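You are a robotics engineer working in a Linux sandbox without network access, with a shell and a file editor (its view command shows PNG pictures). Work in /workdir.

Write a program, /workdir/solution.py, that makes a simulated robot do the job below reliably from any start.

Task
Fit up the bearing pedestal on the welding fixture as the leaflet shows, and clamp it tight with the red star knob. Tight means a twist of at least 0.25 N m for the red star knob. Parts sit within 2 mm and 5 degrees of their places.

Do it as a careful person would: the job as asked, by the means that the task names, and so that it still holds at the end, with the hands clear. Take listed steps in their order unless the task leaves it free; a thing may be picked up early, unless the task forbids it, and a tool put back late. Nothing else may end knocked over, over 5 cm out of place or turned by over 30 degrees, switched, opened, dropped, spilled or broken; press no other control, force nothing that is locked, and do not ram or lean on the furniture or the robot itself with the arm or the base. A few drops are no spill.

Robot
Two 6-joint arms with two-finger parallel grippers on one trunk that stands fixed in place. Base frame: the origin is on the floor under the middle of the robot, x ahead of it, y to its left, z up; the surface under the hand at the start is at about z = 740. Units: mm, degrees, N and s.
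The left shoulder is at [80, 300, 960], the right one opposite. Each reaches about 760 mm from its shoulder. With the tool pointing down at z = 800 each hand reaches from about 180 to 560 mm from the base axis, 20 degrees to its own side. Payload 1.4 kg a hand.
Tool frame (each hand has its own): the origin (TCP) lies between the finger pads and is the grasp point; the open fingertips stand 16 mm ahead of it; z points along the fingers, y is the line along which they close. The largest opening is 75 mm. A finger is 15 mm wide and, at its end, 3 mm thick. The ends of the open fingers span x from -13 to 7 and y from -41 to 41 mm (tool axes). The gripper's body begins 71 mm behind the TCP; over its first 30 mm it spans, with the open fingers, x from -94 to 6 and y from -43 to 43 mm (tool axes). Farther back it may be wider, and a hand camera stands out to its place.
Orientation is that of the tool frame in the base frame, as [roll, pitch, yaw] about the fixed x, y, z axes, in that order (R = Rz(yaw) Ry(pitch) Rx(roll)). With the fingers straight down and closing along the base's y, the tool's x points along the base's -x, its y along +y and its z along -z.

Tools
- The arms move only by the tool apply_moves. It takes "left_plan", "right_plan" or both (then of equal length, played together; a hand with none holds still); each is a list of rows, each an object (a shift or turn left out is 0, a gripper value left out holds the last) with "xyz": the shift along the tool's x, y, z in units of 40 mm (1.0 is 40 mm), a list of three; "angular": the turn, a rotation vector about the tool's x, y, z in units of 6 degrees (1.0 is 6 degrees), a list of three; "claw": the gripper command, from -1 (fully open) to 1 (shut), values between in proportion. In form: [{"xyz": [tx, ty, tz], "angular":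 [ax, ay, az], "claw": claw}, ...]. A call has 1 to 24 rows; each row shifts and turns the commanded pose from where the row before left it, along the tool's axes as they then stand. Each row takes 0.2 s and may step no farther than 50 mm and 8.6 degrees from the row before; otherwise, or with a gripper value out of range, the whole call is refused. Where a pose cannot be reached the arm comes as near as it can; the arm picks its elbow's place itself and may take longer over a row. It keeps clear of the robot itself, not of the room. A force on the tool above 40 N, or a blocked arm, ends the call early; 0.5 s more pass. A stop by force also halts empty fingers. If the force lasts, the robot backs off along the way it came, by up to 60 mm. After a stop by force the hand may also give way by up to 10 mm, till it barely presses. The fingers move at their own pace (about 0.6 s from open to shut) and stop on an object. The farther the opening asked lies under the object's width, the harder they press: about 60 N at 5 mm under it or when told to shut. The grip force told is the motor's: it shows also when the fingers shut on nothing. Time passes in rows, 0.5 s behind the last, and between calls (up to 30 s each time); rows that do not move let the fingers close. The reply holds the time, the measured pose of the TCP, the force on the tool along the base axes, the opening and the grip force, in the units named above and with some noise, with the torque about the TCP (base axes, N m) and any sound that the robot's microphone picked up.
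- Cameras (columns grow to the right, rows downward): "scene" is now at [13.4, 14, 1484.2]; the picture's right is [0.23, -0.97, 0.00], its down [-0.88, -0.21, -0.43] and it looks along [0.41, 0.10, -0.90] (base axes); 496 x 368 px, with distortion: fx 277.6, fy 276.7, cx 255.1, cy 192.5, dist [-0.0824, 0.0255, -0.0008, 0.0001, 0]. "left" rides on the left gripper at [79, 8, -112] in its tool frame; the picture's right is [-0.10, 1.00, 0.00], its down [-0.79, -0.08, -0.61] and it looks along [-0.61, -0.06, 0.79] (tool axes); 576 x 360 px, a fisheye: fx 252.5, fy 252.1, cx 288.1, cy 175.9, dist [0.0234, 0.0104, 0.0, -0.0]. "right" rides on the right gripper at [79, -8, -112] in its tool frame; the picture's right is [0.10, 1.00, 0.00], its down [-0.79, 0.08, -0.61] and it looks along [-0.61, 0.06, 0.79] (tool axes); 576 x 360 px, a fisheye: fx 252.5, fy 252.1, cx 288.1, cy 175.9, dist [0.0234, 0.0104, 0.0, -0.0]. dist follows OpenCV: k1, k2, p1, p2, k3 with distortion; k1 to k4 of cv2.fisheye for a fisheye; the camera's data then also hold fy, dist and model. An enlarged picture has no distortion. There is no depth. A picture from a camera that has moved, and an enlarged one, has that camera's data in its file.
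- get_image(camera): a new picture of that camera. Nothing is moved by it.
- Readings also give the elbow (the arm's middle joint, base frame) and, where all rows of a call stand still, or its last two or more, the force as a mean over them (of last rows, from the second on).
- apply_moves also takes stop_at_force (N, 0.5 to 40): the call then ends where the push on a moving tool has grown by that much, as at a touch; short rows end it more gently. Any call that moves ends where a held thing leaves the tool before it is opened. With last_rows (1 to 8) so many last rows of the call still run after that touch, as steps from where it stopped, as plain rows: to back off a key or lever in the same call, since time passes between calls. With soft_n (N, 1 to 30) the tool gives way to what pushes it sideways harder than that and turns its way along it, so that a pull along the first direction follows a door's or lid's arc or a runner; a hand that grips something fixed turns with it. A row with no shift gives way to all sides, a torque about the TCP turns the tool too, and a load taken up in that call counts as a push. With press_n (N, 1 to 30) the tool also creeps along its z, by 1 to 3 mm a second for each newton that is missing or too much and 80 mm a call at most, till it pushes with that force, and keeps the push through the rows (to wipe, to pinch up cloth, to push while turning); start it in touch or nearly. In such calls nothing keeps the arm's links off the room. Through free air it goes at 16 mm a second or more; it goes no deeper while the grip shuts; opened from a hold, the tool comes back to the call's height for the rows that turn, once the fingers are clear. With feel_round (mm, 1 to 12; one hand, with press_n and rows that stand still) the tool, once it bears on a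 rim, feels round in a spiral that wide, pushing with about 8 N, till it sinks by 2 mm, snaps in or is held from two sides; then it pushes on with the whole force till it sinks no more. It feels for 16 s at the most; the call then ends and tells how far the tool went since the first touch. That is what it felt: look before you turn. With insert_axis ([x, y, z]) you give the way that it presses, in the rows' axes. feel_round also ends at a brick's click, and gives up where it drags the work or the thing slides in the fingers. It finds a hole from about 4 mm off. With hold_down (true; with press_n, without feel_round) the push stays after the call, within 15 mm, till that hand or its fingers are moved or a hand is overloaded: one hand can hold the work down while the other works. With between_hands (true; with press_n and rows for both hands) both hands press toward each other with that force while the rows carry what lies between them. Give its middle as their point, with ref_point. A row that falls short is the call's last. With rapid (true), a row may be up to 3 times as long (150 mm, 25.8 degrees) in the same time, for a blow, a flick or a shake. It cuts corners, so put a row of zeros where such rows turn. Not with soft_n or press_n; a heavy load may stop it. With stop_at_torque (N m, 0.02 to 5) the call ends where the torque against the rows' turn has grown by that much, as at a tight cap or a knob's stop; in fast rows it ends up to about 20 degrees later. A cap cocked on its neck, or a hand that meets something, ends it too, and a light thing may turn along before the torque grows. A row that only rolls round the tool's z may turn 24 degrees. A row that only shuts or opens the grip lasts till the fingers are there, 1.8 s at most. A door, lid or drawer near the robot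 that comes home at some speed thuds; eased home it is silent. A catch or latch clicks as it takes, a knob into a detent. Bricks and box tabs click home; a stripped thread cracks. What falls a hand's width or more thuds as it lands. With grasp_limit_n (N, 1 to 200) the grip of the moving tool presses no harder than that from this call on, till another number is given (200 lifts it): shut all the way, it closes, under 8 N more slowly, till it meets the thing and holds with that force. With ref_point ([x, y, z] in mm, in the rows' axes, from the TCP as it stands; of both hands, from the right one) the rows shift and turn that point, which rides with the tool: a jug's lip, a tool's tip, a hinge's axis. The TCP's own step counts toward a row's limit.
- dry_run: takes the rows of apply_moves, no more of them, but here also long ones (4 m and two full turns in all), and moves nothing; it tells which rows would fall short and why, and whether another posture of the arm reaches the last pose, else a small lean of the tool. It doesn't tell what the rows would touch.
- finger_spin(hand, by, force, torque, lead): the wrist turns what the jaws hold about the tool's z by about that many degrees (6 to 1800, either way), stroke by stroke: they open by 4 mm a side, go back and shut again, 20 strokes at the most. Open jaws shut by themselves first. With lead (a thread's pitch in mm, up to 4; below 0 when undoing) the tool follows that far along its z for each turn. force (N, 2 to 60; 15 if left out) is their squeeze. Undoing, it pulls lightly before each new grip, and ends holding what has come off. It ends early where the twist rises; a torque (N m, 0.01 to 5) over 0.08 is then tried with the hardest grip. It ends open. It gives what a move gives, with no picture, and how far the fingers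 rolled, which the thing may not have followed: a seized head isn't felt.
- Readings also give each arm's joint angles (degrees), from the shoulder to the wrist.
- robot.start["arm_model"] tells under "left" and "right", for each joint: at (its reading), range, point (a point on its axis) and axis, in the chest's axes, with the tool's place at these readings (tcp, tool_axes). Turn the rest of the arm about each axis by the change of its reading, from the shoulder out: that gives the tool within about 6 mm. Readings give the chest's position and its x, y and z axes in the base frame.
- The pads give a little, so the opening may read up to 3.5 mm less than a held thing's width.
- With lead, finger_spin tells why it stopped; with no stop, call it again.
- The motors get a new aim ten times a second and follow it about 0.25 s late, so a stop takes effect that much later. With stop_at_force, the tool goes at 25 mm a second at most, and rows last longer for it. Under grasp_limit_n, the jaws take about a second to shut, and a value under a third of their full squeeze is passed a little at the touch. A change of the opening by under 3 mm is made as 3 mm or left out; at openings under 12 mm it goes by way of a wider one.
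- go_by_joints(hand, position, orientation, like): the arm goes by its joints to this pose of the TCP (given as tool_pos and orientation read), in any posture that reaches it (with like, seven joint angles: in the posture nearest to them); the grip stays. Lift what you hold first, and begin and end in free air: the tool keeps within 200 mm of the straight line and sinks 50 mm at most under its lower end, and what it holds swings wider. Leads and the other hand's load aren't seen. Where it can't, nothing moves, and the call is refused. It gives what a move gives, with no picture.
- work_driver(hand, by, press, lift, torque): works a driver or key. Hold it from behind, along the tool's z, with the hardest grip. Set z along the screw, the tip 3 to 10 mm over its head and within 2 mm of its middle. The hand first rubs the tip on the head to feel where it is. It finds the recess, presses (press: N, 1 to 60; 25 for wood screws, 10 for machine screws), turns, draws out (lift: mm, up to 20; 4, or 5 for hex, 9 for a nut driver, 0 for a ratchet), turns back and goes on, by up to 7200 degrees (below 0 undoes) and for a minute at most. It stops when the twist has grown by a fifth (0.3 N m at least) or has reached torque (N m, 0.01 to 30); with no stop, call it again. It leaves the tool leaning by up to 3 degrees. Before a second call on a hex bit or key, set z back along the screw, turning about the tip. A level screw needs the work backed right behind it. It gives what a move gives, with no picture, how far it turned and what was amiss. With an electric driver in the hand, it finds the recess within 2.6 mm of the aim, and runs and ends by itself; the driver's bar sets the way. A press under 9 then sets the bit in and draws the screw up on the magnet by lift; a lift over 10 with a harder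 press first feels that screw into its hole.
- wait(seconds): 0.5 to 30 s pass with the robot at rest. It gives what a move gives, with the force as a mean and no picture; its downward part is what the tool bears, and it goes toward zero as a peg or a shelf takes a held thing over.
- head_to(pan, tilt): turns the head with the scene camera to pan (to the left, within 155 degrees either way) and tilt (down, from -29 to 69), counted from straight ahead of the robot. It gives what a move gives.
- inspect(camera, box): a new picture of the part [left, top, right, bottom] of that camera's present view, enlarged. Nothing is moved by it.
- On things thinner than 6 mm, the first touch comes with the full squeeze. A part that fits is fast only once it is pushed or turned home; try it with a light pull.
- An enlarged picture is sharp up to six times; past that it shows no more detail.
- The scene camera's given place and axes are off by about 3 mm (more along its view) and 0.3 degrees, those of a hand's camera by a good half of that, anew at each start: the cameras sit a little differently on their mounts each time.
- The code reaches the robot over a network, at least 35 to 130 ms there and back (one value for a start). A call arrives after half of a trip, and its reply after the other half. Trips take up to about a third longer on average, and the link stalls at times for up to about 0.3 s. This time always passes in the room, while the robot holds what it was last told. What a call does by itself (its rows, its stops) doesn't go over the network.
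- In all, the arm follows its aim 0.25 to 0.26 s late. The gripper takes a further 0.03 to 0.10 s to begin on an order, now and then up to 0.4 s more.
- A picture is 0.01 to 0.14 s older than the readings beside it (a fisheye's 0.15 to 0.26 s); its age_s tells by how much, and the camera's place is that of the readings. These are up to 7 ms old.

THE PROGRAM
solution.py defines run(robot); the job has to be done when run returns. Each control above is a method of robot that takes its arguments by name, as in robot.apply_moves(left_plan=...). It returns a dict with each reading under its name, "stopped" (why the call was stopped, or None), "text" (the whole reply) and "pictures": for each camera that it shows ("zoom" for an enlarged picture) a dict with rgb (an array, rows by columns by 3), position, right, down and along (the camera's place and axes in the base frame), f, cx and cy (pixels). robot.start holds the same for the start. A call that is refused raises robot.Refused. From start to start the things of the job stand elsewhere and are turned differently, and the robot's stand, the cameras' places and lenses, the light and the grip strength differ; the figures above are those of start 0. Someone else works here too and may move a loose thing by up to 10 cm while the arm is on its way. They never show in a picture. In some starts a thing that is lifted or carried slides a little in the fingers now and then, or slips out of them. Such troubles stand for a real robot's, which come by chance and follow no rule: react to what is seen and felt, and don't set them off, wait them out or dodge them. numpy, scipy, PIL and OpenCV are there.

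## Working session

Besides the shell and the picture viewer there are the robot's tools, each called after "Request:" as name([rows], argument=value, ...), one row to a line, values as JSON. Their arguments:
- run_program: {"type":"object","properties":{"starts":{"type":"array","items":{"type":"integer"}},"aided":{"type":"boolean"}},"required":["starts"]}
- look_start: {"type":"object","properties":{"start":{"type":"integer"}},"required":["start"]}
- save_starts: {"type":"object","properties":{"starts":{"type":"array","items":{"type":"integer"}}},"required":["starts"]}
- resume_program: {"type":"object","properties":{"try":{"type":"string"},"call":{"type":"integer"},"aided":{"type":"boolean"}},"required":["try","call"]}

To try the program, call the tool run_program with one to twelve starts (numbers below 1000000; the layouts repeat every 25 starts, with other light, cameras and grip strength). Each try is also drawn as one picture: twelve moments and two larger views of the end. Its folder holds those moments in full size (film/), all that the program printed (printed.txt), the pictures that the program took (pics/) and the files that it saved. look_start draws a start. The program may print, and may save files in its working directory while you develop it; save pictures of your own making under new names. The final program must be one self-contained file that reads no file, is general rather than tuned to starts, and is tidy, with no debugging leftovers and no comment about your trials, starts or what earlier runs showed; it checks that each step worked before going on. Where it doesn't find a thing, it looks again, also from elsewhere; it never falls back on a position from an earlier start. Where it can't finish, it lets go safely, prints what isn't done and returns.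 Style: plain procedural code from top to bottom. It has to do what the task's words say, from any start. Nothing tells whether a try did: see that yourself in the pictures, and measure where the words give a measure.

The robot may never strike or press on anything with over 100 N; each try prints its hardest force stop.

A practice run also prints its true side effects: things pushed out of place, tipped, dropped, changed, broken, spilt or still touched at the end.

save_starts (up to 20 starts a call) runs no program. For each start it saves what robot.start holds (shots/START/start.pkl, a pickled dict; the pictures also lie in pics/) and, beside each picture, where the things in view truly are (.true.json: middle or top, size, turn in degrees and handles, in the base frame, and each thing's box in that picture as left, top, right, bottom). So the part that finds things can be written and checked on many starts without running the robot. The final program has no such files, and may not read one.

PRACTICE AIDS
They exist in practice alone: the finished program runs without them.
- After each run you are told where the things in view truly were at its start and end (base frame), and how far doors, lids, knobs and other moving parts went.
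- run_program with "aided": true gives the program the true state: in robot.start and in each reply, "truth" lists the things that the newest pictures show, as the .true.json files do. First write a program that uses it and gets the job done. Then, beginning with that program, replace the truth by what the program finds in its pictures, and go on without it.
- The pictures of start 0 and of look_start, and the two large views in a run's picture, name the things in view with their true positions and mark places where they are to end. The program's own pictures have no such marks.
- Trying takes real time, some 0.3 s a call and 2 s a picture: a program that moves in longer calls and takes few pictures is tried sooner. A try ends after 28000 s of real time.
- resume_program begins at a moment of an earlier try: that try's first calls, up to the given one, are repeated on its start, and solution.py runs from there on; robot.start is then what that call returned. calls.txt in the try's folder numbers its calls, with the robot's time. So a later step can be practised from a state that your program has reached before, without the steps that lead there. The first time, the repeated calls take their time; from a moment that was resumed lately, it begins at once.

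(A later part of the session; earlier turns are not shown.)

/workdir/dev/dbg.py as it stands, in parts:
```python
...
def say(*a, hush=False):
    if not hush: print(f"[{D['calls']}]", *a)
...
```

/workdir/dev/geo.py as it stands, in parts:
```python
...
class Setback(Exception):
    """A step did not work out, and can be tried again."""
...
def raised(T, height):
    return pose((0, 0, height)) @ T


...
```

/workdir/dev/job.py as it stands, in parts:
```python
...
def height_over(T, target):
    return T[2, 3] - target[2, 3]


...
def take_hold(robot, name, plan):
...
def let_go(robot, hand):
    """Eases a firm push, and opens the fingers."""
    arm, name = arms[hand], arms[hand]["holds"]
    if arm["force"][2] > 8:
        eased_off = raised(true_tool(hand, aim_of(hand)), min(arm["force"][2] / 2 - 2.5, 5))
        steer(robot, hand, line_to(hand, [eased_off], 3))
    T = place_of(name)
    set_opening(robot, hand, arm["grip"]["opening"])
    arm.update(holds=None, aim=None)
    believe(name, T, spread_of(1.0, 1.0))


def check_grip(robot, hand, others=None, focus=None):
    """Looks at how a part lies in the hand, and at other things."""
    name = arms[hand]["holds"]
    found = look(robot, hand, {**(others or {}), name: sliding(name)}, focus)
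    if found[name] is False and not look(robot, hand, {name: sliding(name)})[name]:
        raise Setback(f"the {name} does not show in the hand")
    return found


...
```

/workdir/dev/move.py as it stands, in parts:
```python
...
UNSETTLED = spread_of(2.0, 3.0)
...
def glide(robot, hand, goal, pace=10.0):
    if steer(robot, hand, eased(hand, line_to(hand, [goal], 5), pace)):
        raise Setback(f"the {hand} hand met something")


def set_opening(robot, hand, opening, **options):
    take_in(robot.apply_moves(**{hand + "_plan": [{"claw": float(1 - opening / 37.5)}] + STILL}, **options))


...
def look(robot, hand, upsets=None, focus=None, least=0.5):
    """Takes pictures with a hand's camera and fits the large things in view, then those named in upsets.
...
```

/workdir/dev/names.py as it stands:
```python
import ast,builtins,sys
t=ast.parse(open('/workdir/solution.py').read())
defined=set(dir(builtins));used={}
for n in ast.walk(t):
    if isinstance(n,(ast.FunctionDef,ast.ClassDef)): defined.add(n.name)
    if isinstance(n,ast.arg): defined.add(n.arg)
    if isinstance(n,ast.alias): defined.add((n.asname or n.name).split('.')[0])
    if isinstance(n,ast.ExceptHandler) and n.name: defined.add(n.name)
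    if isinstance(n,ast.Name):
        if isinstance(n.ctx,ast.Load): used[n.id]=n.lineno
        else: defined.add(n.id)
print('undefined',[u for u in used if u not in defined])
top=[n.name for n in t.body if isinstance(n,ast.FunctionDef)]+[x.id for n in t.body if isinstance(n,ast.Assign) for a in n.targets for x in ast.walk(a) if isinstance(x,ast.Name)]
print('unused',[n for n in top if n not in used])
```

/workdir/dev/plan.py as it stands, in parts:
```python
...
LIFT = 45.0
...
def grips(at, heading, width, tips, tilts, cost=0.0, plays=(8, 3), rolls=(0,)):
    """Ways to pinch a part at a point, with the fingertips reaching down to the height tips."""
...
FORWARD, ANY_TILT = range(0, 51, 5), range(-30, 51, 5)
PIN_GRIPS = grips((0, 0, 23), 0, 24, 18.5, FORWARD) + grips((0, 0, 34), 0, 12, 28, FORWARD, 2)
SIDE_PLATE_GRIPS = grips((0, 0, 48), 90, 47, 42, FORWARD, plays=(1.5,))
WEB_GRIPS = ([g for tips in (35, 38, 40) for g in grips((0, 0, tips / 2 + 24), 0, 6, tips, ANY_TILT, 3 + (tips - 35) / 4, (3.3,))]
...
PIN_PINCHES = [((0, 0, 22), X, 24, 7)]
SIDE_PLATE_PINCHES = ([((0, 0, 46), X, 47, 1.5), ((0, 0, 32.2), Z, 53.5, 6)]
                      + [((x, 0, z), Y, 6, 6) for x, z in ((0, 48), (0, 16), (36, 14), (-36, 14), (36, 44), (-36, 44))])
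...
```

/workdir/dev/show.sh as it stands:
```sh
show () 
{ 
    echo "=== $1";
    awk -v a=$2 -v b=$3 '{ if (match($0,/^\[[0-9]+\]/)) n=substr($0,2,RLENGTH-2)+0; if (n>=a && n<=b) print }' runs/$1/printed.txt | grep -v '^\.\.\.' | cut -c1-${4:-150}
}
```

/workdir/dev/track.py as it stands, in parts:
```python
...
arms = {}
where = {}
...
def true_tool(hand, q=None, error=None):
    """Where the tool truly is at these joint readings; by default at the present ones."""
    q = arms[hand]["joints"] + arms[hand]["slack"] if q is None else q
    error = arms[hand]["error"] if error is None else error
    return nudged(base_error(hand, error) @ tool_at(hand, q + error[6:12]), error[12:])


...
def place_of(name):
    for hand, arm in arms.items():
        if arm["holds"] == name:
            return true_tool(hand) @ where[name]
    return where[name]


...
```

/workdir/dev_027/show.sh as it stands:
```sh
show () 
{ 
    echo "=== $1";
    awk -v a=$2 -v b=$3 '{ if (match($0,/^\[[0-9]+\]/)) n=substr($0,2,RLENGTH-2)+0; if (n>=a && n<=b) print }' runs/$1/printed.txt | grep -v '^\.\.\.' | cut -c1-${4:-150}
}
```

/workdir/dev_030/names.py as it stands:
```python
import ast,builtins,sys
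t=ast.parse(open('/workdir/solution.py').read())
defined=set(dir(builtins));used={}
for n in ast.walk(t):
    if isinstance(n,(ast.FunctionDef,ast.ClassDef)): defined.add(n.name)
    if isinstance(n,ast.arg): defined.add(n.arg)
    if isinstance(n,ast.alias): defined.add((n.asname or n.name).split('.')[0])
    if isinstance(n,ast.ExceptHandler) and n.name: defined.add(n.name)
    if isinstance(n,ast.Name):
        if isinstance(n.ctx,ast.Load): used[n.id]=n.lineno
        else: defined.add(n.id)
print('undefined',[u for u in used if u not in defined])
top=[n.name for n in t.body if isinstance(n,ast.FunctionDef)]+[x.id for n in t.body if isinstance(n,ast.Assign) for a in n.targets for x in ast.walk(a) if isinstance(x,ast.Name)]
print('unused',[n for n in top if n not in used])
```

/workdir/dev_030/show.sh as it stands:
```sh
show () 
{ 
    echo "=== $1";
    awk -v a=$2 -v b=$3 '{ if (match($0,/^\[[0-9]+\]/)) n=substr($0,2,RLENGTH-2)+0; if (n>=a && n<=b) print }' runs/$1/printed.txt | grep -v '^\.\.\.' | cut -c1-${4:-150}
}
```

```bash
cd /workdir; source dev/show.sh; show 031_start13 296 346 170; python3 - <<'P'
import pickle,numpy as np
tr=pickle.load(open('/workdir/runs/031_start13/trace.pkl','rb'))
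for n,k,kw,r in tr:
    if 305<=n<=335:
        h=[x for x in kw if x.endswith('_plan')]
        h=h[0][:-5] if h else 'right'
        print(n,k,h,len(kw.get(h+'_plan',[])),r[h+'_tool_pos'],r[h+'_orientation'],r[h+'_opening'],r[h+'_gripper_force'],r[h+'_ft_force'])
P
```

```text
=== 031_start13
[296]     down 21.1 done miss [-0.63 -0.18  0.19] lead [ 0.08  0.94 -0.5 ] F [-1.33 -0.34  2.71]
[297]     down 15.1 stuck 0 miss [ 0.11 -0.46  0.21] lead [-0.55  0.75 -0.45] F [-0.14 -0.23  2.43]
[298]     down 9.0 stuck 0 miss [-0.46 -0.29  0.09] lead [-0.46  0.38 -0.72] F [0.11 0.01 2.59]
[299]     down -0.3 done miss [-0.55 -0.12 -0.06] lead [-0.83  0.15 -0.63] F [-0.23  0.13  2.6 ]
[300] gripped first side plate 46.4 [-1.56 -0.22  0.76  0.16  0.24 -0.06]
[303]   see right first side plate 0.83 [-0.32  1.39 -0.58  0.51 -0.17 -0.32] 
[308]   see right fixture 0.73 [-0.14  0.09  0.27  0.04  0.01  0.05] 
[308]   see right foot plate 0.78 [-0.38 -0.16  1.17 -0.27  0.72  0.04] 
[308]   see right first side plate 0.83 [-0.02  0.05 -0.07 -0.04 -0.02 -0.08] 
[308]   over first side plate 5.5 [  0.66   4.72 -14.52   0.66  -0.53   0.35]
[312]     down 16.6 stuck 0 miss [-0.13 -0.27  0.2 ] lead [ 0.87 -0.89  0.42] F [ 3.26  3.89 -2.28]
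[313]     down 12.8 stuck 0 miss [-0.93  0.32  0.3 ] lead [ 0.77 -1.11 -2.52] F [ 3.83  4.47 -0.81]
[314]     down 12.1 done miss [-2.4  -0.97  0.3 ] lead [ 0.02 -0.85 -4.32] F [-7.78 -7.09 -2.11]
[316]   see right fixture 0.72 [-0.16  0.11  0.1   0.07 -0.01 -0.  ] 
[316]   see right foot plate 0.74 [-0.09  0.01  0.27  0.01  0.11  0.01] 
[316]   see right first side plate 0.85 [ 0.02  0.03 -0.02 -0.   -0.03 -0.04] 
[316]   over first side plate 5.5 [-2.24 -0.52 -6.31 -0.29  0.52  0.3 ]
[320]     down 6.4 stuck 0 miss [1.39 1.24 0.06] lead [-0.3  -0.14 -0.38] F [0.73 1.24 4.2 ]
[321]     down 1.0 done miss [0.7  0.71 0.01] lead [ 0.81  0.85 -3.21] F [-1.05 -0.55  4.35]
[323]   see right fixture 0.89 [-0.13  0.08  0.06  0.07  0.   -0.02] 
[323]   see right foot plate 0.73 [-0.25  0.29 -0.01  0.04  0.18  0.08] 
[323]   see right first side plate 0.86 [-0.01 -0.27 -0.   -0.41  0.01 -0.02] 
[323]   over first side plate 5.5 [ 0.6   0.58  4.72  0.04 -0.56  0.02]
[327]   see right first side plate 0.26 [ 2.2   5.59  7.19 -7.43  0.4   0.71] UP
[332]   see right first side plate 0.27 [-5.58 -1.64  2.39  7.05 -0.9   0.91] UP
[335]   see right first side plate 0.29 [-4.51  2.62  2.12 29.52 -3.63 -1.33] UP
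Trying again: the first side plate is not where it was.
[338] CHECKPOINT first side plate t 603 real 583
[346] EXAMINE first side plate [487.93  38.18 816.28] [(300, np.float64(0.8), 90, [582.0, 12.0, 743.0]), (85, np.float64(0.51), 87, [544.0, -11.0, 790.0]), (81, np.float6
305 apply_moves right 15 [491.4, 28.7, 956.0] [-177.9, 32.6, -176.1] 46.4 59.9 [-7.8, -7.7, -5.6]
306 apply_moves right 12 [487.5, 27.2, 857.9] [-175.9, 30.3, -175.3] 46.4 60.0 [-2.5, -2.3, -0.3]
309 apply_moves right 4 [487.4, 32.3, 855.2] [-176.4, 30.7, -175.3] 46.4 60.1 [3.1, 2.1, -0.8]
310 apply_moves right 4 [487.7, 31.7, 855.9] [-176.5, 30.8, -175.4] 46.4 59.5 [5.1, 4.9, -2.5]
311 apply_moves right 4 [487.5, 28.9, 857.3] [-176.5, 30.8, -175.5] 46.4 60.0 [7.5, 6.9, -2.4]
312 apply_moves right 5 [489.0, 29.1, 853.8] [-176.8, 31.2, -175.8] 46.4 59.4 [1.0, 2.6, -3.1]
313 apply_moves right 5 [489.5, 28.6, 849.9] [-177.0, 31.3, -176.0] 46.4 60.6 [4.4, 4.8, -1.6]
314 apply_moves right 4 [490.6, 30.1, 849.2] [-177.0, 31.4, -176.0] 46.4 59.9 [-7.8, -7.7, -2.0]
317 apply_moves right 4 [489.8, 30.2, 848.1] [-176.9, 31.3, -175.7] 46.4 60.3 [-3.3, -3.7, -0.8]
318 apply_moves right 3 [490.5, 31.5, 847.9] [-176.9, 31.3, -175.7] 46.4 60.3 [-4.4, -3.3, -2.1]
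319 apply_moves right 4 [488.8, 30.7, 846.5] [-176.8, 30.7, -175.5] 46.4 60.0 [0.4, 1.4, -0.1]
320 apply_moves right 5 [487.3, 29.6, 843.5] [-176.5, 30.4, -175.4] 46.4 59.7 [0.5, 1.1, 4.7]
321 apply_moves right 5 [487.4, 30.2, 837.9] [-176.6, 30.7, -175.3] 46.4 59.8 [-0.8, -1.5, 4.8]
324 apply_moves right 3 [489.1, 31.3, 836.3] [-176.7, 31.0, -175.1] 50.5 0.1 [-1.2, -1.5, 1.0]
325 apply_moves right 14 [488.5, 29.8, 873.8] [-176.2, 30.4, -174.9] 50.5 0.1 [1.3, 0.8, -4.0]
328 apply_moves right 8 [489.7, 30.2, 922.6] [-176.4, 30.6, -174.9] 50.5 0.1 [-1.6, -2.2, -4.3]
329 apply_moves right 20 [471.4, 12.6, 930.5] [-168.2, 7.2, -79.1] 50.5 0.1 [-8.6, -6.9, -2.4]
330 apply_moves right 5 [467.3, 8.4, 914.9] [-169.7, 6.4, -78.6] 50.5 0.0 [3.0, 2.2, 2.1]
333 apply_moves right 24 [467.2, 13.7, 918.5] [168.1, 6.1, 161.0] 50.5 0.0 [0.2, 0.3, 0.7]
```

```bash
cd /workdir; source dev/show.sh; show 031_start13 0 132 170 | grep -v 'see .* \(fixture\|rack\)' | sed -n '1,14p;40,80p'; ls runs/031_start13 | head -20; python3 - <<'P'
import json,glob
for f in glob.glob('/workdir/shots/13/*scene*.true.json')+glob.glob('/workdir/shots/13/pics/*scene*.true.json'):
    t=json.load(open(f)); t=t['things'] if isinstance(t,dict) else t
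    for x in t:
        if 'pin' in x['name']: print(x)
P
```

```text
=== 031_start13
[10] spot fixture [1.11, 0.63, 0.62] [470.35  38.41 775.23  89.64]
[10] spot rack [1.08, 1.07, 0.66] [ 473.54 -248.5   740.03  -96.64]
[10] spot rest [0.98, 0.97, 0.53] [402.18 327.55 740.1  -83.93]
[10] spot pin holder [1.13, 1.13, 0.47] [ 313.38 -205.51  739.57   89.73]
[10] spot tip holder [1.07, 1.07, 1.06] [382.63 489.07 740.01  89.32]
[10] spot tray [0.82, 0.72, 0.7] [542.58 498.92 739.68  89.89]
[10] spot knob [0.95, 0.84, 0.62] [594.51 292.35 739.88  44.86]
[10] spot pad [1.15, 0.48, 0.14] [259.67 -93.73 739.73   0.24]
[10] spot first pin [1.08, 0.38, 0.11] [619.53  -1.47 740.24   0.08]
[10] spot second pin [0.91, 0.38, 0.11] [558.52 -23.31 740.01   0.05]
[10] spot boss [0.85, 0.48, 0.48] [342.71  43.19 739.96   0.03]
[33] CHECKPOINT first pin t 92 real 119
[33] PLAN first pin left (-40, 40) (-60, 40) 2.8 24 40 True [619.53  -1.47 740.  ] 0 0
[83] CHECKPOINT second pin t 169 real 191
[83] PLAN second pin right (0, 40) (30, 40) 4.0 12 28 True [558.52 -23.31 740.  ] 0 0
[92]   see right second pin 0.87 [ 0.98  0.04  0.06  0.04 -0.19  0.01] 
[95]   see right second pin 0.83 [ 0.83 -0.15 -0.02 -0.02 -0.18 -0.01] UP
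[96]     down 26.3 stuck 0 miss [-0.39  0.29  0.38] lead [-0.85  1.45 -0.54] F [-0.48 -0.82  2.43]
[97]     down 21.9 stuck 0 miss [-0.65 -0.12  0.28] lead [-1.17  1.68 -1.5 ] F [ 0.05 -0.19  2.59]
[98]     down 18.0 done miss [0.23 0.42 0.28] lead [-1.69  1.59 -2.73] F [-2.78 -1.78  2.13]
[102]     down 17.4 stuck 0 miss [ 0.63 -0.13 -0.33] lead [ 0.28 -0.65  0.31] F [-4.82 -2.9   1.93]
[103]     down 8.9 stuck 0 miss [ 1.89  0.96 -0.24] lead [ 0.78 -0.75 -3.67] F [-2.64 -1.07  1.94]
[104]     down -0.7 done miss [ 1.34  0.78 -0.12] lead [ 2.29  0.01 -1.61] F [-7.51 -4.05  1.74]
[105] gripped second pin 0.0 [ 0.02 -0.01  0.82  0.15 -0.15 -0.11]
Trying again: the fingers missed the second pin.
[108] CHECKPOINT second pin t 216 real 221
[108] PLAN second pin right (0, 35) (50, 35) 3.2 24 40 True [560.2  -23.36 739.98] 0 0
[114]   see right second pin 0.12 [-22.46   0.15  -0.04   0.01  -0.    -0.01] UP
[118]   see right second pin 0.06 [ 0.05 -0.01  0.01 -0.   -0.    0.  ] 
[122]   see right second pin 0.06 [-2.92  1.44  0.   -0.    0.    0.  ] UP
Trying again: the second pin is not where it was.
[125] CHECKPOINT second pin t 246 real 249
[131] EXAMINE second pin [560.15 -23.37 761.98] [(84, np.float64(0.76), 75, [580.0, 68.0, 753.0]), (15, np.float64(0.37), 104, [580.0, 67.0, 752.0]), (0, np.float64(0.3),
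calls.txt
cp_108.pkl
cp_125.pkl
cp_176.pkl
cp_224.pkl
cp_283.pkl
cp_33.pkl
cp_338.pkl
cp_351.pkl
cp_364.pkl
cp_375.pkl
cp_83.pkl
film
film.png
looks.pkl
pics
printed.txt
solution.py
survey_10.pkl
trace.pkl
{'name': 'locating pin', 'centre': [559.0, -21.0, 762.0], 'size': [24.0, 24.0, 44.0], 'yaw': -107.0, 'tilt': 0, 'foot_top_z': [740.0, 784.0]}
{'name': 'locating pin', 'centre': [620.0, 1.0, 762.0], 'size': [24.0, 24.0, 44.0], 'yaw': 68.0, 'tilt': 0, 'foot_top_z': [740.0, 784.0], 'box': [256, 146, 262, 155]}
{'name': 'pin holder', 'centre': [315.0, -205.0, 751.0], 'size': [110.0, 50.0, 22.0], 'yaw': -90.0, 'tilt': 0, 'foot_top_z': [740.0, 762.0], 'box': [298, 212, 332, 228]}
```

```bash
cd /workdir; cp -r dev dev_031; python3 - <<'P'
import re
p='/workdir/dev/plan.py'; s=open(p).read()
s=s.replace("grips((0, 0, 34), 0, 12, 28, FORWARD, 2)","grips((0, 0, 35), 0, 12, 30, FORWARD, 5)")
s=s.replace("grips((0, 0, 48), 90, 47, 42, FORWARD, plays=(1.5,))","grips((0, 0, 49), 90, 47, 43.5, FORWARD, plays=(1.1,))")
s=s.replace("((0, 0, 46), X, 47, 1.5)","((0, 0, 48), X, 47, 1.1)")
open(p,'w').write(s)
p='/workdir/dev/job.py'; s=open(p).read()
s=s.replace('''    name = arms[hand]["holds"]
    let_go(robot, hand)
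    glide(robot, hand, raised(true_tool(hand), LIFT), 5)
''','''    name, grip = arms[hand]["holds"], arms[hand]["grip"]
    let_go(robot, hand)
    if grip["opening"] < grip["width"] + 4:
        left_at = where[name]
        glide(robot, hand, raised(true_tool(hand), 9), 3)
        look(robot, hand, {name: UNSETTLED})
        say('  cling?', name, round(height_over(where[name], left_at), 1), arms[hand]['opening'])
        if height_over(where[name], left_at) > 2.5:
            take_hold(robot, name, grip)
            raise Setback(f"the {name} clung to the fingers")
    glide(robot, hand, raised(true_tool(hand), LIFT), 5)
''')
open(p,'w').write(s)
P
grep -n "plays=(1.1" dev/plan.py; ./build.sh dev; python3 dev/names.py; grep -h "gripped .*side plate" runs/02[4-9]*/printed.txt runs/03*/printed.txt | awk '{print $6}' | sort | uniq -c
```

```text
65:SIDE_PLATE_GRIPS = grips((0, 0, 49), 90, 47, 43.5, FORWARD, plays=(1.1,))
undefined []
unused []
      1 46.3
      4 46.4
      8 46.5
      6 46.6
      8 46.7
     18 46.8
      2 46.9
```

```bash
cd /workdir; python3 - <<'P'
import pickle,glob,numpy as np
for f in sorted(glob.glob('runs/0[23]*/trace.pkl'))[-24:]:
    tr=pickle.load(open(f,'rb'))
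    if not tr: continue
    out=[];prev=None
    for n,k,kw,r in tr:
        if k=='apply_moves':
            for h in('left','right'):
                pl=kw.get(h+'_plan')
                if pl and 'claw' in pl[0] and abs(37.5*(1-pl[0]['claw'])-50)<.1 and prev: out.append((prev[h+'_opening'],r[h+'_opening']))
        prev=r
    print(f[5:17],out)
P
```

```text
027_start16/ []
027_start17/ [(39.6, 49.6), (46.7, 49.7), (49.7, 49.7), (46.7, 49.7), (71.8, 49.8), (32.9, 49.9), (69.5, 50.5), (33.0, 50.0)]
027_start18/ [(39.6, 49.8), (46.9, 49.8), (49.8, 49.8), (46.9, 49.8), (69.6, 49.5), (71.6, 49.8), (32.3, 50.2)]
027_start19/ [(71.8, 49.9), (46.5, 50.6), (50.6, 50.6), (46.7, 49.7), (69.5, 49.5), (53.6, 49.5), (53.6, 49.5), (53.6, 49.5)]
027_start51/ []
027_start54/ [(39.4, 50.5), (46.5, 49.6), (49.6, 49.6), (46.8, 49.6), (71.6, 49.6), (32.5, 49.6)]
027_start55/ [(71.8, 49.9), (46.8, 49.7), (49.7, 49.7), (46.8, 49.7), (71.5, 50.4), (33.0, 49.9)]
027_start57/ [(39.6, 49.6), (46.8, 49.6), (49.6, 49.6)]
028_start20/ [(74.9, 49.8), (74.9, 49.8)]
028_start21/ []
030_start21/ [(74.8, 49.8)]
030_start22/ [(61.8, 49.7), (74.8, 49.7)]
030_start23/ [(61.7, 49.8), (75.0, 50.0)]
030_start24/ [(74.5, 50.4)]
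030_start26/ [(74.9, 49.8)]
030_start27/ [(74.8, 49.8)]
030_start28/ [(74.8, 49.6)]
030_start33/ [(75.0, 50.1), (75.0, 49.8)]
030_start35/ [(75.0, 49.9)]
030_start37/ [(74.6, 49.7)]
031_start13/ [(75.0, 50.0), (46.4, 50.5)]
031_start14/ [(39.6, 49.8), (46.5, 48.6), (48.3, 48.3), (46.8, 49.8), (71.7, 49.8), (32.4, 50.4)]
031_start15/ [(39.5, 49.8), (46.4, 50.5), (50.5, 50.5), (46.7, 49.8), (70.3, 50.5), (32.7, 49.4)]
031_start21/ [(39.6, 49.7), (46.7, 49.7), (49.7, 49.7), (46.4, 50.4), (71.6, 49.7), (32.8, 49.7)]
```

```bash
cd /workdir; python3 - <<'P'
p='/workdir/dev/plan.py'; s=open(p).read()
s=s.replace("plays=(1.1,))","plays=(1.2,))").replace("X, 47, 1.1)","X, 47, 1.2)")
open(p,'w').write(s)
p='/workdir/dev/job.py'; s=open(p).read()
s=s.replace('''    T = place_of(name)
    set_opening(robot, hand, arm["grip"]["opening"])
''','''    T, width = place_of(name), arm["opening"]
    set_opening(robot, hand, arm["grip"]["opening"])
    if arm["opening"] < width + 1:
        set_opening(robot, hand, width + 4)
''')
open(p,'w').write(s)
P
./build.sh dev; python3 dev/names.py
```

```text
undefined []
unused []
```

Request:
run_program(starts=[13,16,18,29,12,51,57,19,54,2,6,4])

```text
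start 13: the program ran to its end; ended at 1473 s after 856 calls; force stops 0; side effects: none; picture: runs/032_start13/film.png
truly, at the start (base frame, mm): locating pin middle [559.0, -21.0, 762.0], turned -107.0 degrees; locating pin middle [620.0, 1.0, 762.0], turned 68.0 degrees; foot plate middle [353.0, 323.0, 763.0], turned -83.0 degrees; top plate middle [448.0, 334.0, 763.0], turned -83.0 degrees; side plate middle [498.0, -249.0, 774.0], turned -96.0 degrees; cross web middle [407.0, -239.0, 769.0], turned -96.0 degrees; side plate middle [544.0, -255.0, 774.0], turned -96.0 degrees; cross web middle [453.0, -244.0, 769.0], turned -96.0 degrees; turned boss middle [342.0, 44.0, 751.0], turned 152.0 degrees; copper clamp pad middle [261.0, -93.0, 745.0], turned 39.0 degrees; red star knob middle [592.0, 294.0, 753.0], turned 45.0 degrees; plate rest middle [401.0, 329.0, 750.0], turned -83.0 degrees; plate holder middle [476.0, -247.0, 749.0], turned -96.0 degrees; pin holder middle [315.0, -205.0, 751.0], turned -90.0 degrees; new tip middle [380.0, 490.0, 767.0], turned -90.0 degrees; tip holder middle [380.0, 490.0, 747.0], turned -90.0 degrees
truly, at the end (base frame, mm): locating pin middle [470.0, -10.0, 781.0], turned -58.0 degrees; foot plate middle [470.0, 40.0, 789.0], turned 90.0 degrees; top plate middle [470.0, 40.0, 843.0], turned -90.0 degrees; side plate middle [452.0, 40.0, 816.0], turned -90.0 degrees; cross web middle [470.0, 13.0, 816.0], turned 0.0 degrees; cross web middle [470.0, 67.0, 816.0], turned 0.0 degrees; turned boss middle [470.0, 40.0, 851.0], turned -159.0 degrees; copper clamp pad middle [470.0, 40.0, 867.0], turned 98.0 degrees; red star knob middle [470.0, 40.0, 885.0], turned 14.0 degrees; rusty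 flat bar middle [65.0, -692.0, 826.0], turned -88.0 degrees; rusty flat bar middle [137.0, -689.0, 826.0], turned -88.0 degrees; rusty flat bar middle [-7.0, -691.0, 826.0], turned -86.0 degrees; rusty flat bar middle [207.0, -691.0, 826.0], turned -93.0 degrees; gas nozzle middle [380.0, 640.0, 856.0], turned -90.0 degrees; dull steel handle middle [127.0, -952.0, 870.0], turned -73.0 degrees; dull steel handle middle [198.0, -940.0, 870.0], turned 168.0 degrees
...........................................................................................................................................................................................................................................................................................................................................................................................................................................................................................................................................................................................................................................................................................................................................................................................................................................................................................................................................................................................................................................................................................................................................................................................................................................................................................................................................................................................................................................................................................................................................................................................................................................................................................................................................................................................................................................................................................................................................................................................................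............................................................................................................................................................................................................................................................................................................................................................................................................................................................................................................................................................ END 856 real 1425 fitted 12

start 16: the program ran to its end; ended at 1309 s after 752 calls; force stops 0; side effects: none; picture: runs/032_start16/film.png
truly, at the start (base frame, mm): locating pin middle [277.0, -113.0, 762.0], turned 96.0 degrees; locating pin middle [242.0, -236.0, 762.0], turned 125.0 degrees; foot plate middle [455.0, 150.0, 763.0], turned -95.0 degrees; top plate middle [551.0, 142.0, 763.0], turned -95.0 degrees; side plate middle [553.0, -283.0, 774.0], turned -84.0 degrees; cross web middle [461.0, -292.0, 769.0], turned -84.0 degrees; side plate middle [598.0, -279.0, 774.0], turned -84.0 degrees; cross web middle [507.0, -288.0, 769.0], turned -84.0 degrees; turned boss middle [348.0, -136.0, 751.0], turned 172.0 degrees; copper clamp pad middle [320.0, 170.0, 745.0], turned 74.0 degrees; red star knob middle [315.0, -27.0, 753.0], turned -4.0 degrees; new tip middle [380.0, 390.0, 767.0], turned -90.0 degrees; pin holder middle [315.0, -305.0, 751.0], turned -90.0 degrees; tip holder middle [380.0, 390.0, 747.0], turned -90.0 degrees; plate holder middle [530.0, -285.0, 749.0], turned -84.0 degrees; scrap tray middle [540.0, 400.0, 754.0], turned -90.0 degrees
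truly, at the end (base frame, mm): locating pin middle [470.0, -10.0, 781.0], turned 76.0 degrees; foot plate middle [470.0, -60.0, 789.0], turned -90.0 degrees; top plate middle [470.0, -60.0, 843.0], turned -90.0 degrees; side plate middle [452.0, -60.0, 816.0], turned -90.0 degrees; cross web middle [470.0, -87.0, 816.0], turned 0.0 degrees; side plate middle [488.0, -60.0, 816.0], turned -90.0 degrees; cross web middle [470.0, -34.0, 816.0], turned -1.0 degrees; turned boss middle [470.0, -60.0, 851.0], turned 103.0 degrees; copper clamp pad middle [470.0, -60.0, 867.0], turned 44.0 degrees; red star knob middle [470.0, -60.0, 885.0], turned -49.0 degrees; rusty flat bar middle [65.0, -792.0, 826.0], turned -88.0 degrees; rusty flat bar middle [137.0, -789.0, 826.0], turned -88.0 degrees; rusty flat bar middle [-7.0, -791.0, 826.0], turned -86.0 degrees; rusty flat bar middle [207.0, -791.0, 826.0], turned -93.0 degrees; gas nozzle middle [380.0, 540.0, 856.0], turned -90.0 degrees; new tip middle [380.0, 390.0, 767.0], turned -90.0 degrees
..........................................................................................................................................................................................................................................................................................................................................................................................................................................................................................................................................................................................................................................................................................................................................................................................................................................................................................................................................................................................................................................................................................................................................................................................................................................................................................................................................................................................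............................................................................................................................................................................................................................................................................................................................................................................................................................................................................................................................................................................................................................................................................................................................................................................................................................................................................................................................................................................................................................................................................................................................................................................. END 752 real 1185 fitted 12

start 18: the program did not end by itself; ended at 12 s after 10 calls; force stops 0; side effects: none; picture: runs/032_start18/film.png
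truly, at the start (base frame, mm): locating pin middle [385.0, -243.0, 762.0], turned -7.0 degrees; locating pin middle [305.0, -182.0, 762.0], turned 23.0 degrees; foot plate middle [491.0, 140.0, 763.0], turned -89.0 degrees; top plate middle [587.0, 142.0, 763.0], turned -89.0 degrees; side plate middle [483.0, -386.0, 774.0], turned -81.0 degrees; cross web middle [392.0, -400.0, 769.0], turned -81.0 degrees; side plate middle [528.0, -380.0, 774.0], turned -81.0 degrees; cross web middle [437.0, -393.0, 769.0], turned -81.0 degrees; turned boss middle [336.0, 250.0, 751.0], turned 152.0 degrees; copper clamp pad middle [241.0, -218.0, 745.0], turned -117.0 degrees; red star knob middle [338.0, 94.0, 753.0], turned -42.0 degrees; new tip middle [380.0, 340.0, 767.0], turned -90.0 degrees; tip holder middle [380.0, 340.0, 747.0], turned -90.0 degrees; pin holder middle [315.0, -355.0, 751.0], turned -90.0 degrees; plate holder middle [460.0, -390.0, 749.0], turned -81.0 degrees; burnt tip middle [380.0, 490.0, 869.0], turned -90.0 degrees
truly, at the end (base frame, mm): locating pin middle [385.0, -243.0, 762.0], turned -7.0 degrees; locating pin middle [305.0, -182.0, 762.0], turned 23.0 degrees; foot plate middle [491.0, 140.0, 763.0], turned -89.0 degrees; top plate middle [587.0, 142.0, 763.0], turned -89.0 degrees; side plate middle [483.0, -386.0, 774.0], turned -81.0 degrees; cross web middle [392.0, -400.0, 769.0], turned -81.0 degrees; side plate middle [528.0, -380.0, 774.0], turned -81.0 degrees; cross web middle [437.0, -393.0, 769.0], turned -81.0 degrees; turned boss middle [336.0, 250.0, 751.0], turned 152.0 degrees; copper clamp pad middle [241.0, -218.0, 745.0], turned -117.0 degrees; red star knob middle [338.0, 94.0, 753.0], turned -42.0 degrees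; rusty flat bar middle [65.0, -842.0, 826.0], turned -88.0 degrees; rusty flat bar middle [137.0, -839.0, 826.0], turned -88.0 degrees; rusty flat bar middle [-7.0, -841.0, 826.0], turned -86.0 degrees; rusty flat bar middle [207.0, -841.0, 826.0], turned -93.0 degrees; burnt tip middle [380.0, 490.0, 869.0], turned -90.0 degrees
[10] spot fixture [1.11, 0.57, 0.55] [ 468.17 -113.08  774.07   90.12]

start 29: the program did not end by itself; ended at 12 s after 10 calls; force stops 0; side effects: none; picture: runs/032_start29/film.png
truly, at the start (base frame, mm): locating pin middle [364.0, -178.0, 762.0], turned 43.0 degrees; locating pin middle [567.0, -224.0, 762.0], turned 8.0 degrees; foot plate middle [420.0, 220.0, 763.0], turned -72.0 degrees; top plate middle [512.0, 249.0, 763.0], turned -72.0 degrees; side plate middle [511.0, -352.0, 774.0], turned -110.0 degrees; cross web middle [425.0, -320.0, 769.0], turned -110.0 degrees; side plate middle [555.0, -368.0, 774.0], turned -110.0 degrees; cross web middle [468.0, -336.0, 769.0], turned -110.0 degrees; turned boss middle [588.0, 93.0, 751.0], turned -40.0 degrees; copper clamp pad middle [568.0, 8.0, 745.0], turned -159.0 degrees; red star knob middle [255.0, 175.0, 753.0], turned -66.0 degrees; new tip middle [380.0, 390.0, 767.0], turned -90.0 degrees; pin holder middle [315.0, -305.0, 751.0], turned -90.0 degrees; tip holder middle [380.0, 390.0, 747.0], turned -90.0 degrees; plate rest middle [466.0, 234.0, 750.0], turned -72.0 degrees; plate holder middle [490.0, -344.0, 749.0], turned -110.0 degrees
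truly, at the end (base frame, mm): locating pin middle [364.0, -178.0, 762.0], turned 43.0 degrees; locating pin middle [567.0, -224.0, 762.0], turned 8.0 degrees; foot plate middle [420.0, 220.0, 763.0], turned -72.0 degrees; top plate middle [512.0, 249.0, 763.0], turned -72.0 degrees; side plate middle [511.0, -352.0, 774.0], turned -110.0 degrees; cross web middle [425.0, -320.0, 769.0], turned -110.0 degrees; side plate middle [555.0, -368.0, 774.0], turned -110.0 degrees; cross web middle [468.0, -336.0, 769.0], turned -110.0 degrees; turned boss middle [588.0, 93.0, 751.0], turned -40.0 degrees; copper clamp pad middle [568.0, 8.0, 745.0], turned -159.0 degrees; red star knob middle [255.0, 175.0, 753.0], turned -66.0 degrees; rusty flat bar middle [137.0, -789.0, 826.0], turned -88.0 degrees; rusty flat bar middle [65.0, -792.0, 826.0], turned -88.0 degrees; rusty flat bar middle [207.0, -791.0, 826.0], turned -93.0 degrees; rusty flat bar middle [-7.0, -791.0, 826.0], turned -86.0 degrees; gas nozzle middle [380.0, 540.0, 856.0], turned -90.0 degrees
[10] spot fixture [1.06, 0.54, 0.53] [471.59 -57.42 777.1   90.03]

start 12: the program did not end by itself; ended at 13 s after 10 calls; force stops 0; side effects: none; picture: runs/032_start12/film.png
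truly, at the start (base frame, mm): locating pin middle [326.0, -183.0, 762.0], turned 125.0 degrees; locating pin middle [335.0, -387.0, 762.0], turned -13.0 degrees; foot plate middle [458.0, -56.0, 763.0], turned -90.0 degrees; top plate middle [554.0, -57.0, 763.0], turned -90.0 degrees; side plate middle [517.0, -484.0, 774.0], turned -54.0 degrees; cross web middle [442.0, -539.0, 769.0], turned -54.0 degrees; side plate middle [554.0, -457.0, 774.0], turned -54.0 degrees; cross web middle [479.0, -511.0, 769.0], turned -54.0 degrees; turned boss middle [334.0, -289.0, 751.0], turned 140.0 degrees; copper clamp pad middle [334.0, -76.0, 745.0], turned 117.0 degrees; red star knob middle [580.0, -180.0, 753.0], turned 120.0 degrees; burnt tip middle [380.0, 340.0, 869.0], turned -90.0 degrees; gas nozzle middle [380.0, 340.0, 856.0], turned -90.0 degrees; new tip middle [380.0, 190.0, 767.0], turned -90.0 degrees; tip holder middle [380.0, 190.0, 747.0], turned -90.0 degrees; pin holder middle [315.0, -505.0, 751.0], turned -90.0 degrees
truly, at the end (base frame, mm): locating pin middle [326.0, -183.0, 762.0], turned 125.0 degrees; locating pin middle [335.0, -387.0, 762.0], turned -13.0 degrees; foot plate middle [458.0, -56.0, 763.0], turned -90.0 degrees; top plate middle [554.0, -57.0, 763.0], turned -90.0 degrees; side plate middle [517.0, -484.0, 774.0], turned -54.0 degrees; cross web middle [442.0, -539.0, 769.0], turned -54.0 degrees; side plate middle [554.0, -457.0, 774.0], turned -54.0 degrees; cross web middle [479.0, -511.0, 769.0], turned -54.0 degrees; turned boss middle [334.0, -289.0, 751.0], turned 140.0 degrees; copper clamp pad middle [334.0, -76.0, 745.0], turned 117.0 degrees; red star knob middle [580.0, -180.0, 753.0], turned 120.0 degrees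; rusty flat bar middle [65.0, -992.0, 826.0], turned -88.0 degrees; rusty flat bar middle [137.0, -989.0, 826.0], turned -88.0 degrees; rusty flat bar middle [-7.0, -991.0, 826.0], turned -86.0 degrees; pin holder middle [315.0, -505.0, 751.0], turned -90.0 degrees; rusty flat bar middle [207.0, -991.0, 826.0], turned -93.0 degrees
[10] spot fixture [1.07, 0.58, 0.57] [ 473.13 -255.27  774.27   90.26]

start 51: the program ran to its end; ended at 1485 s after 842 calls; force stops 0; side effects: none; picture: runs/032_start51/film.png
truly, at the start (base frame, mm): locating pin middle [237.0, -295.0, 762.0], turned 57.0 degrees; locating pin middle [566.0, -109.0, 762.0], turned 118.0 degrees; foot plate middle [373.0, 215.0, 763.0], turned -66.0 degrees; top plate middle [461.0, 253.0, 763.0], turned -66.0 degrees; side plate middle [556.0, -285.0, 774.0], turned -85.0 degrees; cross web middle [464.0, -293.0, 769.0], turned -85.0 degrees; side plate middle [602.0, -281.0, 774.0], turned -85.0 degrees; cross web middle [510.0, -289.0, 769.0], turned -85.0 degrees; turned boss middle [255.0, 280.0, 751.0], turned -19.0 degrees; copper clamp pad middle [574.0, 132.0, 745.0], turned 94.0 degrees; red star knob middle [351.0, -51.0, 753.0], turned -177.0 degrees; plate rest middle [417.0, 234.0, 750.0], turned -66.0 degrees; pin holder middle [315.0, -255.0, 751.0], turned -90.0 degrees; new tip middle [380.0, 440.0, 767.0], turned -90.0 degrees; plate holder middle [533.0, -287.0, 749.0], turned -85.0 degrees; tip holder middle [380.0, 440.0, 747.0], turned -90.0 degrees
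truly, at the end (base frame, mm): locating pin middle [470.0, -60.0, 781.0], turned -4.0 degrees; locating pin middle [470.0, 40.0, 781.0], turned -172.0 degrees; foot plate middle [470.0, -9.0, 789.0], turned -90.0 degrees; top plate middle [470.0, -9.0, 843.0], turned -90.0 degrees; side plate middle [452.0, -9.0, 816.0], turned -90.0 degrees; cross web middle [470.0, -36.0, 816.0], turned 0.0 degrees; cross web middle [471.0, 17.0, 816.0], turned 0.0 degrees; turned boss middle [471.0, -9.0, 851.0], turned -76.0 degrees; copper clamp pad middle [470.0, -11.0, 867.0], turned 54.0 degrees; red star knob middle [470.0, -10.0, 885.0], turned 132.0 degrees; rusty flat bar middle [65.0, -742.0, 826.0], turned -88.0 degrees; rusty flat bar middle [137.0, -739.0, 826.0], turned -88.0 degrees; rusty flat bar middle [-7.0, -741.0, 826.0], turned -86.0 degrees; rusty flat bar middle [207.0, -741.0, 826.0], turned -93.0 degrees; gas nozzle middle [380.0, 590.0, 856.0], turned -90.0 degrees; dull steel handle middle [127.0, -1002.0, 870.0], turned -73.0 degrees
..................................................................................................................................................................................................................................................................................................................................................................................................................................................................................................................................................................................................................................................................................................................................................................................................................................................................................................................................................................................................................................................................................................................................................................................................................................................................................................................................................................................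..................................................................................................................................................................................................................................................................................................................................................................................................................................................................................................................................................................................................................................................................................................................................................................................................................................................................................................................................................................................................................................................................................................................................................................................... END 842 real 1385 fitted 12

start 57: the program ran to its end; ended at 1801 s after 962 calls; force stops 0; side effects: none; picture: runs/032_start57/film.png
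truly, at the start (base frame, mm): locating pin middle [341.0, -107.0, 762.0], turned -98.0 degrees; locating pin middle [292.0, -309.0, 762.0], turned -36.0 degrees; foot plate middle [511.0, 263.0, 763.0], turned -94.0 degrees; top plate middle [607.0, 256.0, 763.0], turned -94.0 degrees; side plate middle [579.0, -267.0, 774.0], turned -119.0 degrees; cross web middle [499.0, -223.0, 769.0], turned -119.0 degrees; side plate middle [620.0, -290.0, 774.0], turned -119.0 degrees; cross web middle [539.0, -245.0, 769.0], turned -119.0 degrees; turned boss middle [400.0, -60.0, 751.0], turned 37.0 degrees; copper clamp pad middle [470.0, 141.0, 745.0], turned -105.0 degrees; red star knob middle [358.0, 140.0, 753.0], turned -111.0 degrees; pin holder middle [365.0, -255.0, 751.0], turned -90.0 degrees; new tip middle [430.0, 440.0, 767.0], turned -90.0 degrees; tip holder middle [430.0, 440.0, 747.0], turned -90.0 degrees; plate holder middle [559.0, -256.0, 749.0], turned -119.0 degrees; plate rest middle [559.0, 260.0, 750.0], turned -94.0 degrees
truly, at the end (base frame, mm): locating pin middle [520.0, 40.0, 781.0], turned -115.0 degrees; foot plate middle [520.0, -9.0, 789.0], turned -90.0 degrees; top plate middle [520.0, -9.0, 843.0], turned -90.0 degrees; side plate middle [502.0, -9.0, 816.0], turned -90.0 degrees; cross web middle [520.0, -36.0, 816.0], turned -1.0 degrees; side plate middle [538.0, -9.0, 816.0], turned -90.0 degrees; cross web middle [520.0, 17.0, 816.0], turned 0.0 degrees; turned boss middle [521.0, -9.0, 851.0], turned 75.0 degrees; copper clamp pad middle [521.0, -10.0, 867.0], turned -64.0 degrees; red star knob middle [520.0, -10.0, 885.0], turned -166.0 degrees; rusty flat bar middle [115.0, -742.0, 826.0], turned -88.0 degrees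; rusty flat bar middle [43.0, -741.0, 826.0], turned -86.0 degrees; rusty flat bar middle [187.0, -739.0, 826.0], turned -88.0 degrees; rusty flat bar middle [257.0, -741.0, 826.0], turned -93.0 degrees; gas nozzle middle [430.0, 590.0, 856.0], turned -90.0 degrees; dull steel handle middle [177.0, -1002.0, 870.0], turned -73.0 degrees
.............................................................................................................................................................................................................................................................................................................................................................................................................................................................................................................................................................................................................................................................................................................................................................................................................................................................................................................................................................................................................................................................................................................................................................................................................................................................................................................................................................................................................................................................................................................................................................................................................................................................................................................................................................................................................................................................................................................................................................................................................................................................................................................................................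.......................................................................................................................................................................................................................................................................................................................................................................................................................... END 962 real 1699 fitted 12

start 19: the program ran to its end; ended at 1410 s after 814 calls; force stops 0; side effects: none; picture: runs/032_start19/film.png
truly, at the start (base frame, mm): locating pin middle [558.0, -191.0, 762.0], turned 4.0 degrees; locating pin middle [370.0, -466.0, 762.0], turned 29.0 degrees; foot plate middle [370.0, 143.0, 763.0], turned -64.0 degrees; top plate middle [457.0, 184.0, 763.0], turned -64.0 degrees; side plate middle [493.0, -359.0, 774.0], turned -84.0 degrees; cross web middle [402.0, -368.0, 769.0], turned -84.0 degrees; side plate middle [539.0, -354.0, 774.0], turned -84.0 degrees; cross web middle [447.0, -363.0, 769.0], turned -84.0 degrees; turned boss middle [241.0, -145.0, 751.0], turned 79.0 degrees; copper clamp pad middle [253.0, -1.0, 745.0], turned 99.0 degrees; red star knob middle [335.0, -141.0, 753.0], turned -81.0 degrees; new tip middle [380.0, 340.0, 767.0], turned -90.0 degrees; tip holder middle [380.0, 340.0, 747.0], turned -90.0 degrees; plate holder middle [470.0, -361.0, 749.0], turned -84.0 degrees; pin holder middle [315.0, -355.0, 751.0], turned -90.0 degrees; burnt tip middle [380.0, 490.0, 869.0], turned -90.0 degrees
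truly, at the end (base frame, mm): locating pin middle [470.0, -60.0, 781.0], turned 94.0 degrees; foot plate middle [470.0, -110.0, 789.0], turned -90.0 degrees; top plate middle [471.0, -110.0, 843.0], turned -91.0 degrees; side plate middle [452.0, -110.0, 816.0], turned -91.0 degrees; cross web middle [470.0, -137.0, 816.0], turned -1.0 degrees; side plate middle [488.0, -110.0, 816.0], turned -91.0 degrees; cross web middle [471.0, -83.0, 816.0], turned 0.0 degrees; turned boss middle [471.0, -110.0, 851.0], turned -162.0 degrees; copper clamp pad middle [470.0, -110.0, 867.0], turned 34.0 degrees; red star knob middle [470.0, -110.0, 885.0], turned -112.0 degrees; rusty flat bar middle [65.0, -842.0, 826.0], turned -88.0 degrees; rusty flat bar middle [137.0, -839.0, 826.0], turned -88.0 degrees; rusty flat bar middle [-7.0, -841.0, 826.0], turned -86.0 degrees; rusty flat bar middle [207.0, -841.0, 826.0], turned -93.0 degrees; gas nozzle middle [380.0, 490.0, 856.0], turned -90.0 degrees; pin holder middle [315.0, -355.0, 751.0], turned -90.0 degrees
............................................................................................................................................................................................................................................................................................................................................................................................................................................................................................................................................................................................................................................................................................................................................................................................................................................................................................................................................................................................................................................................................................................................................................................................................................................................................................................................................................................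........................................................................................................................................................................................................................................................................................................................................................................................................................................................................................................................................................................................................................................................................................................................................................................................................................................................................................................................................................................................................................................................................................................................................................................................... END 814 real 1336 fitted 12

start 54: the program ran to its end; ended at 1432 s after 845 calls; force stops 2, the hardest at 42 N; side effects: none; picture: runs/032_start54/film.png
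truly, at the start (base frame, mm): locating pin middle [364.0, -178.0, 762.0], turned 43.0 degrees; locating pin middle [567.0, -224.0, 762.0], turned 8.0 degrees; foot plate middle [420.0, 220.0, 763.0], turned -72.0 degrees; top plate middle [512.0, 249.0, 763.0], turned -72.0 degrees; side plate middle [511.0, -352.0, 774.0], turned -110.0 degrees; cross web middle [425.0, -320.0, 769.0], turned -110.0 degrees; side plate middle [555.0, -368.0, 774.0], turned -110.0 degrees; cross web middle [468.0, -336.0, 769.0], turned -110.0 degrees; turned boss middle [588.0, 93.0, 751.0], turned -40.0 degrees; copper clamp pad middle [568.0, 8.0, 745.0], turned -159.0 degrees; red star knob middle [255.0, 175.0, 753.0], turned -66.0 degrees; new tip middle [380.0, 390.0, 767.0], turned -90.0 degrees; pin holder middle [315.0, -305.0, 751.0], turned -90.0 degrees; tip holder middle [380.0, 390.0, 747.0], turned -90.0 degrees; plate rest middle [466.0, 234.0, 750.0], turned -72.0 degrees; plate holder middle [490.0, -344.0, 749.0], turned -110.0 degrees
truly, at the end (base frame, mm): locating pin middle [470.0, -10.0, 781.0], turned 78.0 degrees; foot plate middle [470.0, -60.0, 789.0], turned -90.0 degrees; top plate middle [470.0, -60.0, 843.0], turned -90.0 degrees; side plate middle [452.0, -60.0, 816.0], turned -90.0 degrees; cross web middle [471.0, -88.0, 816.0], turned 0.0 degrees; side plate middle [488.0, -60.0, 816.0], turned -90.0 degrees; cross web middle [470.0, -34.0, 816.0], turned 0.0 degrees; turned boss middle [471.0, -60.0, 851.0], turned -59.0 degrees; copper clamp pad middle [469.0, -60.0, 867.0], turned 32.0 degrees; red star knob middle [470.0, -60.0, 885.0], turned -171.0 degrees; rusty flat bar middle [65.0, -792.0, 826.0], turned -88.0 degrees; rusty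 flat bar middle [137.0, -789.0, 826.0], turned -88.0 degrees; rusty flat bar middle [-7.0, -791.0, 826.0], turned -86.0 degrees; rusty flat bar middle [207.0, -791.0, 826.0], turned -93.0 degrees; gas nozzle middle [380.0, 540.0, 856.0], turned -90.0 degrees; dull steel handle middle [127.0, -1052.0, 870.0], turned -73.0 degrees
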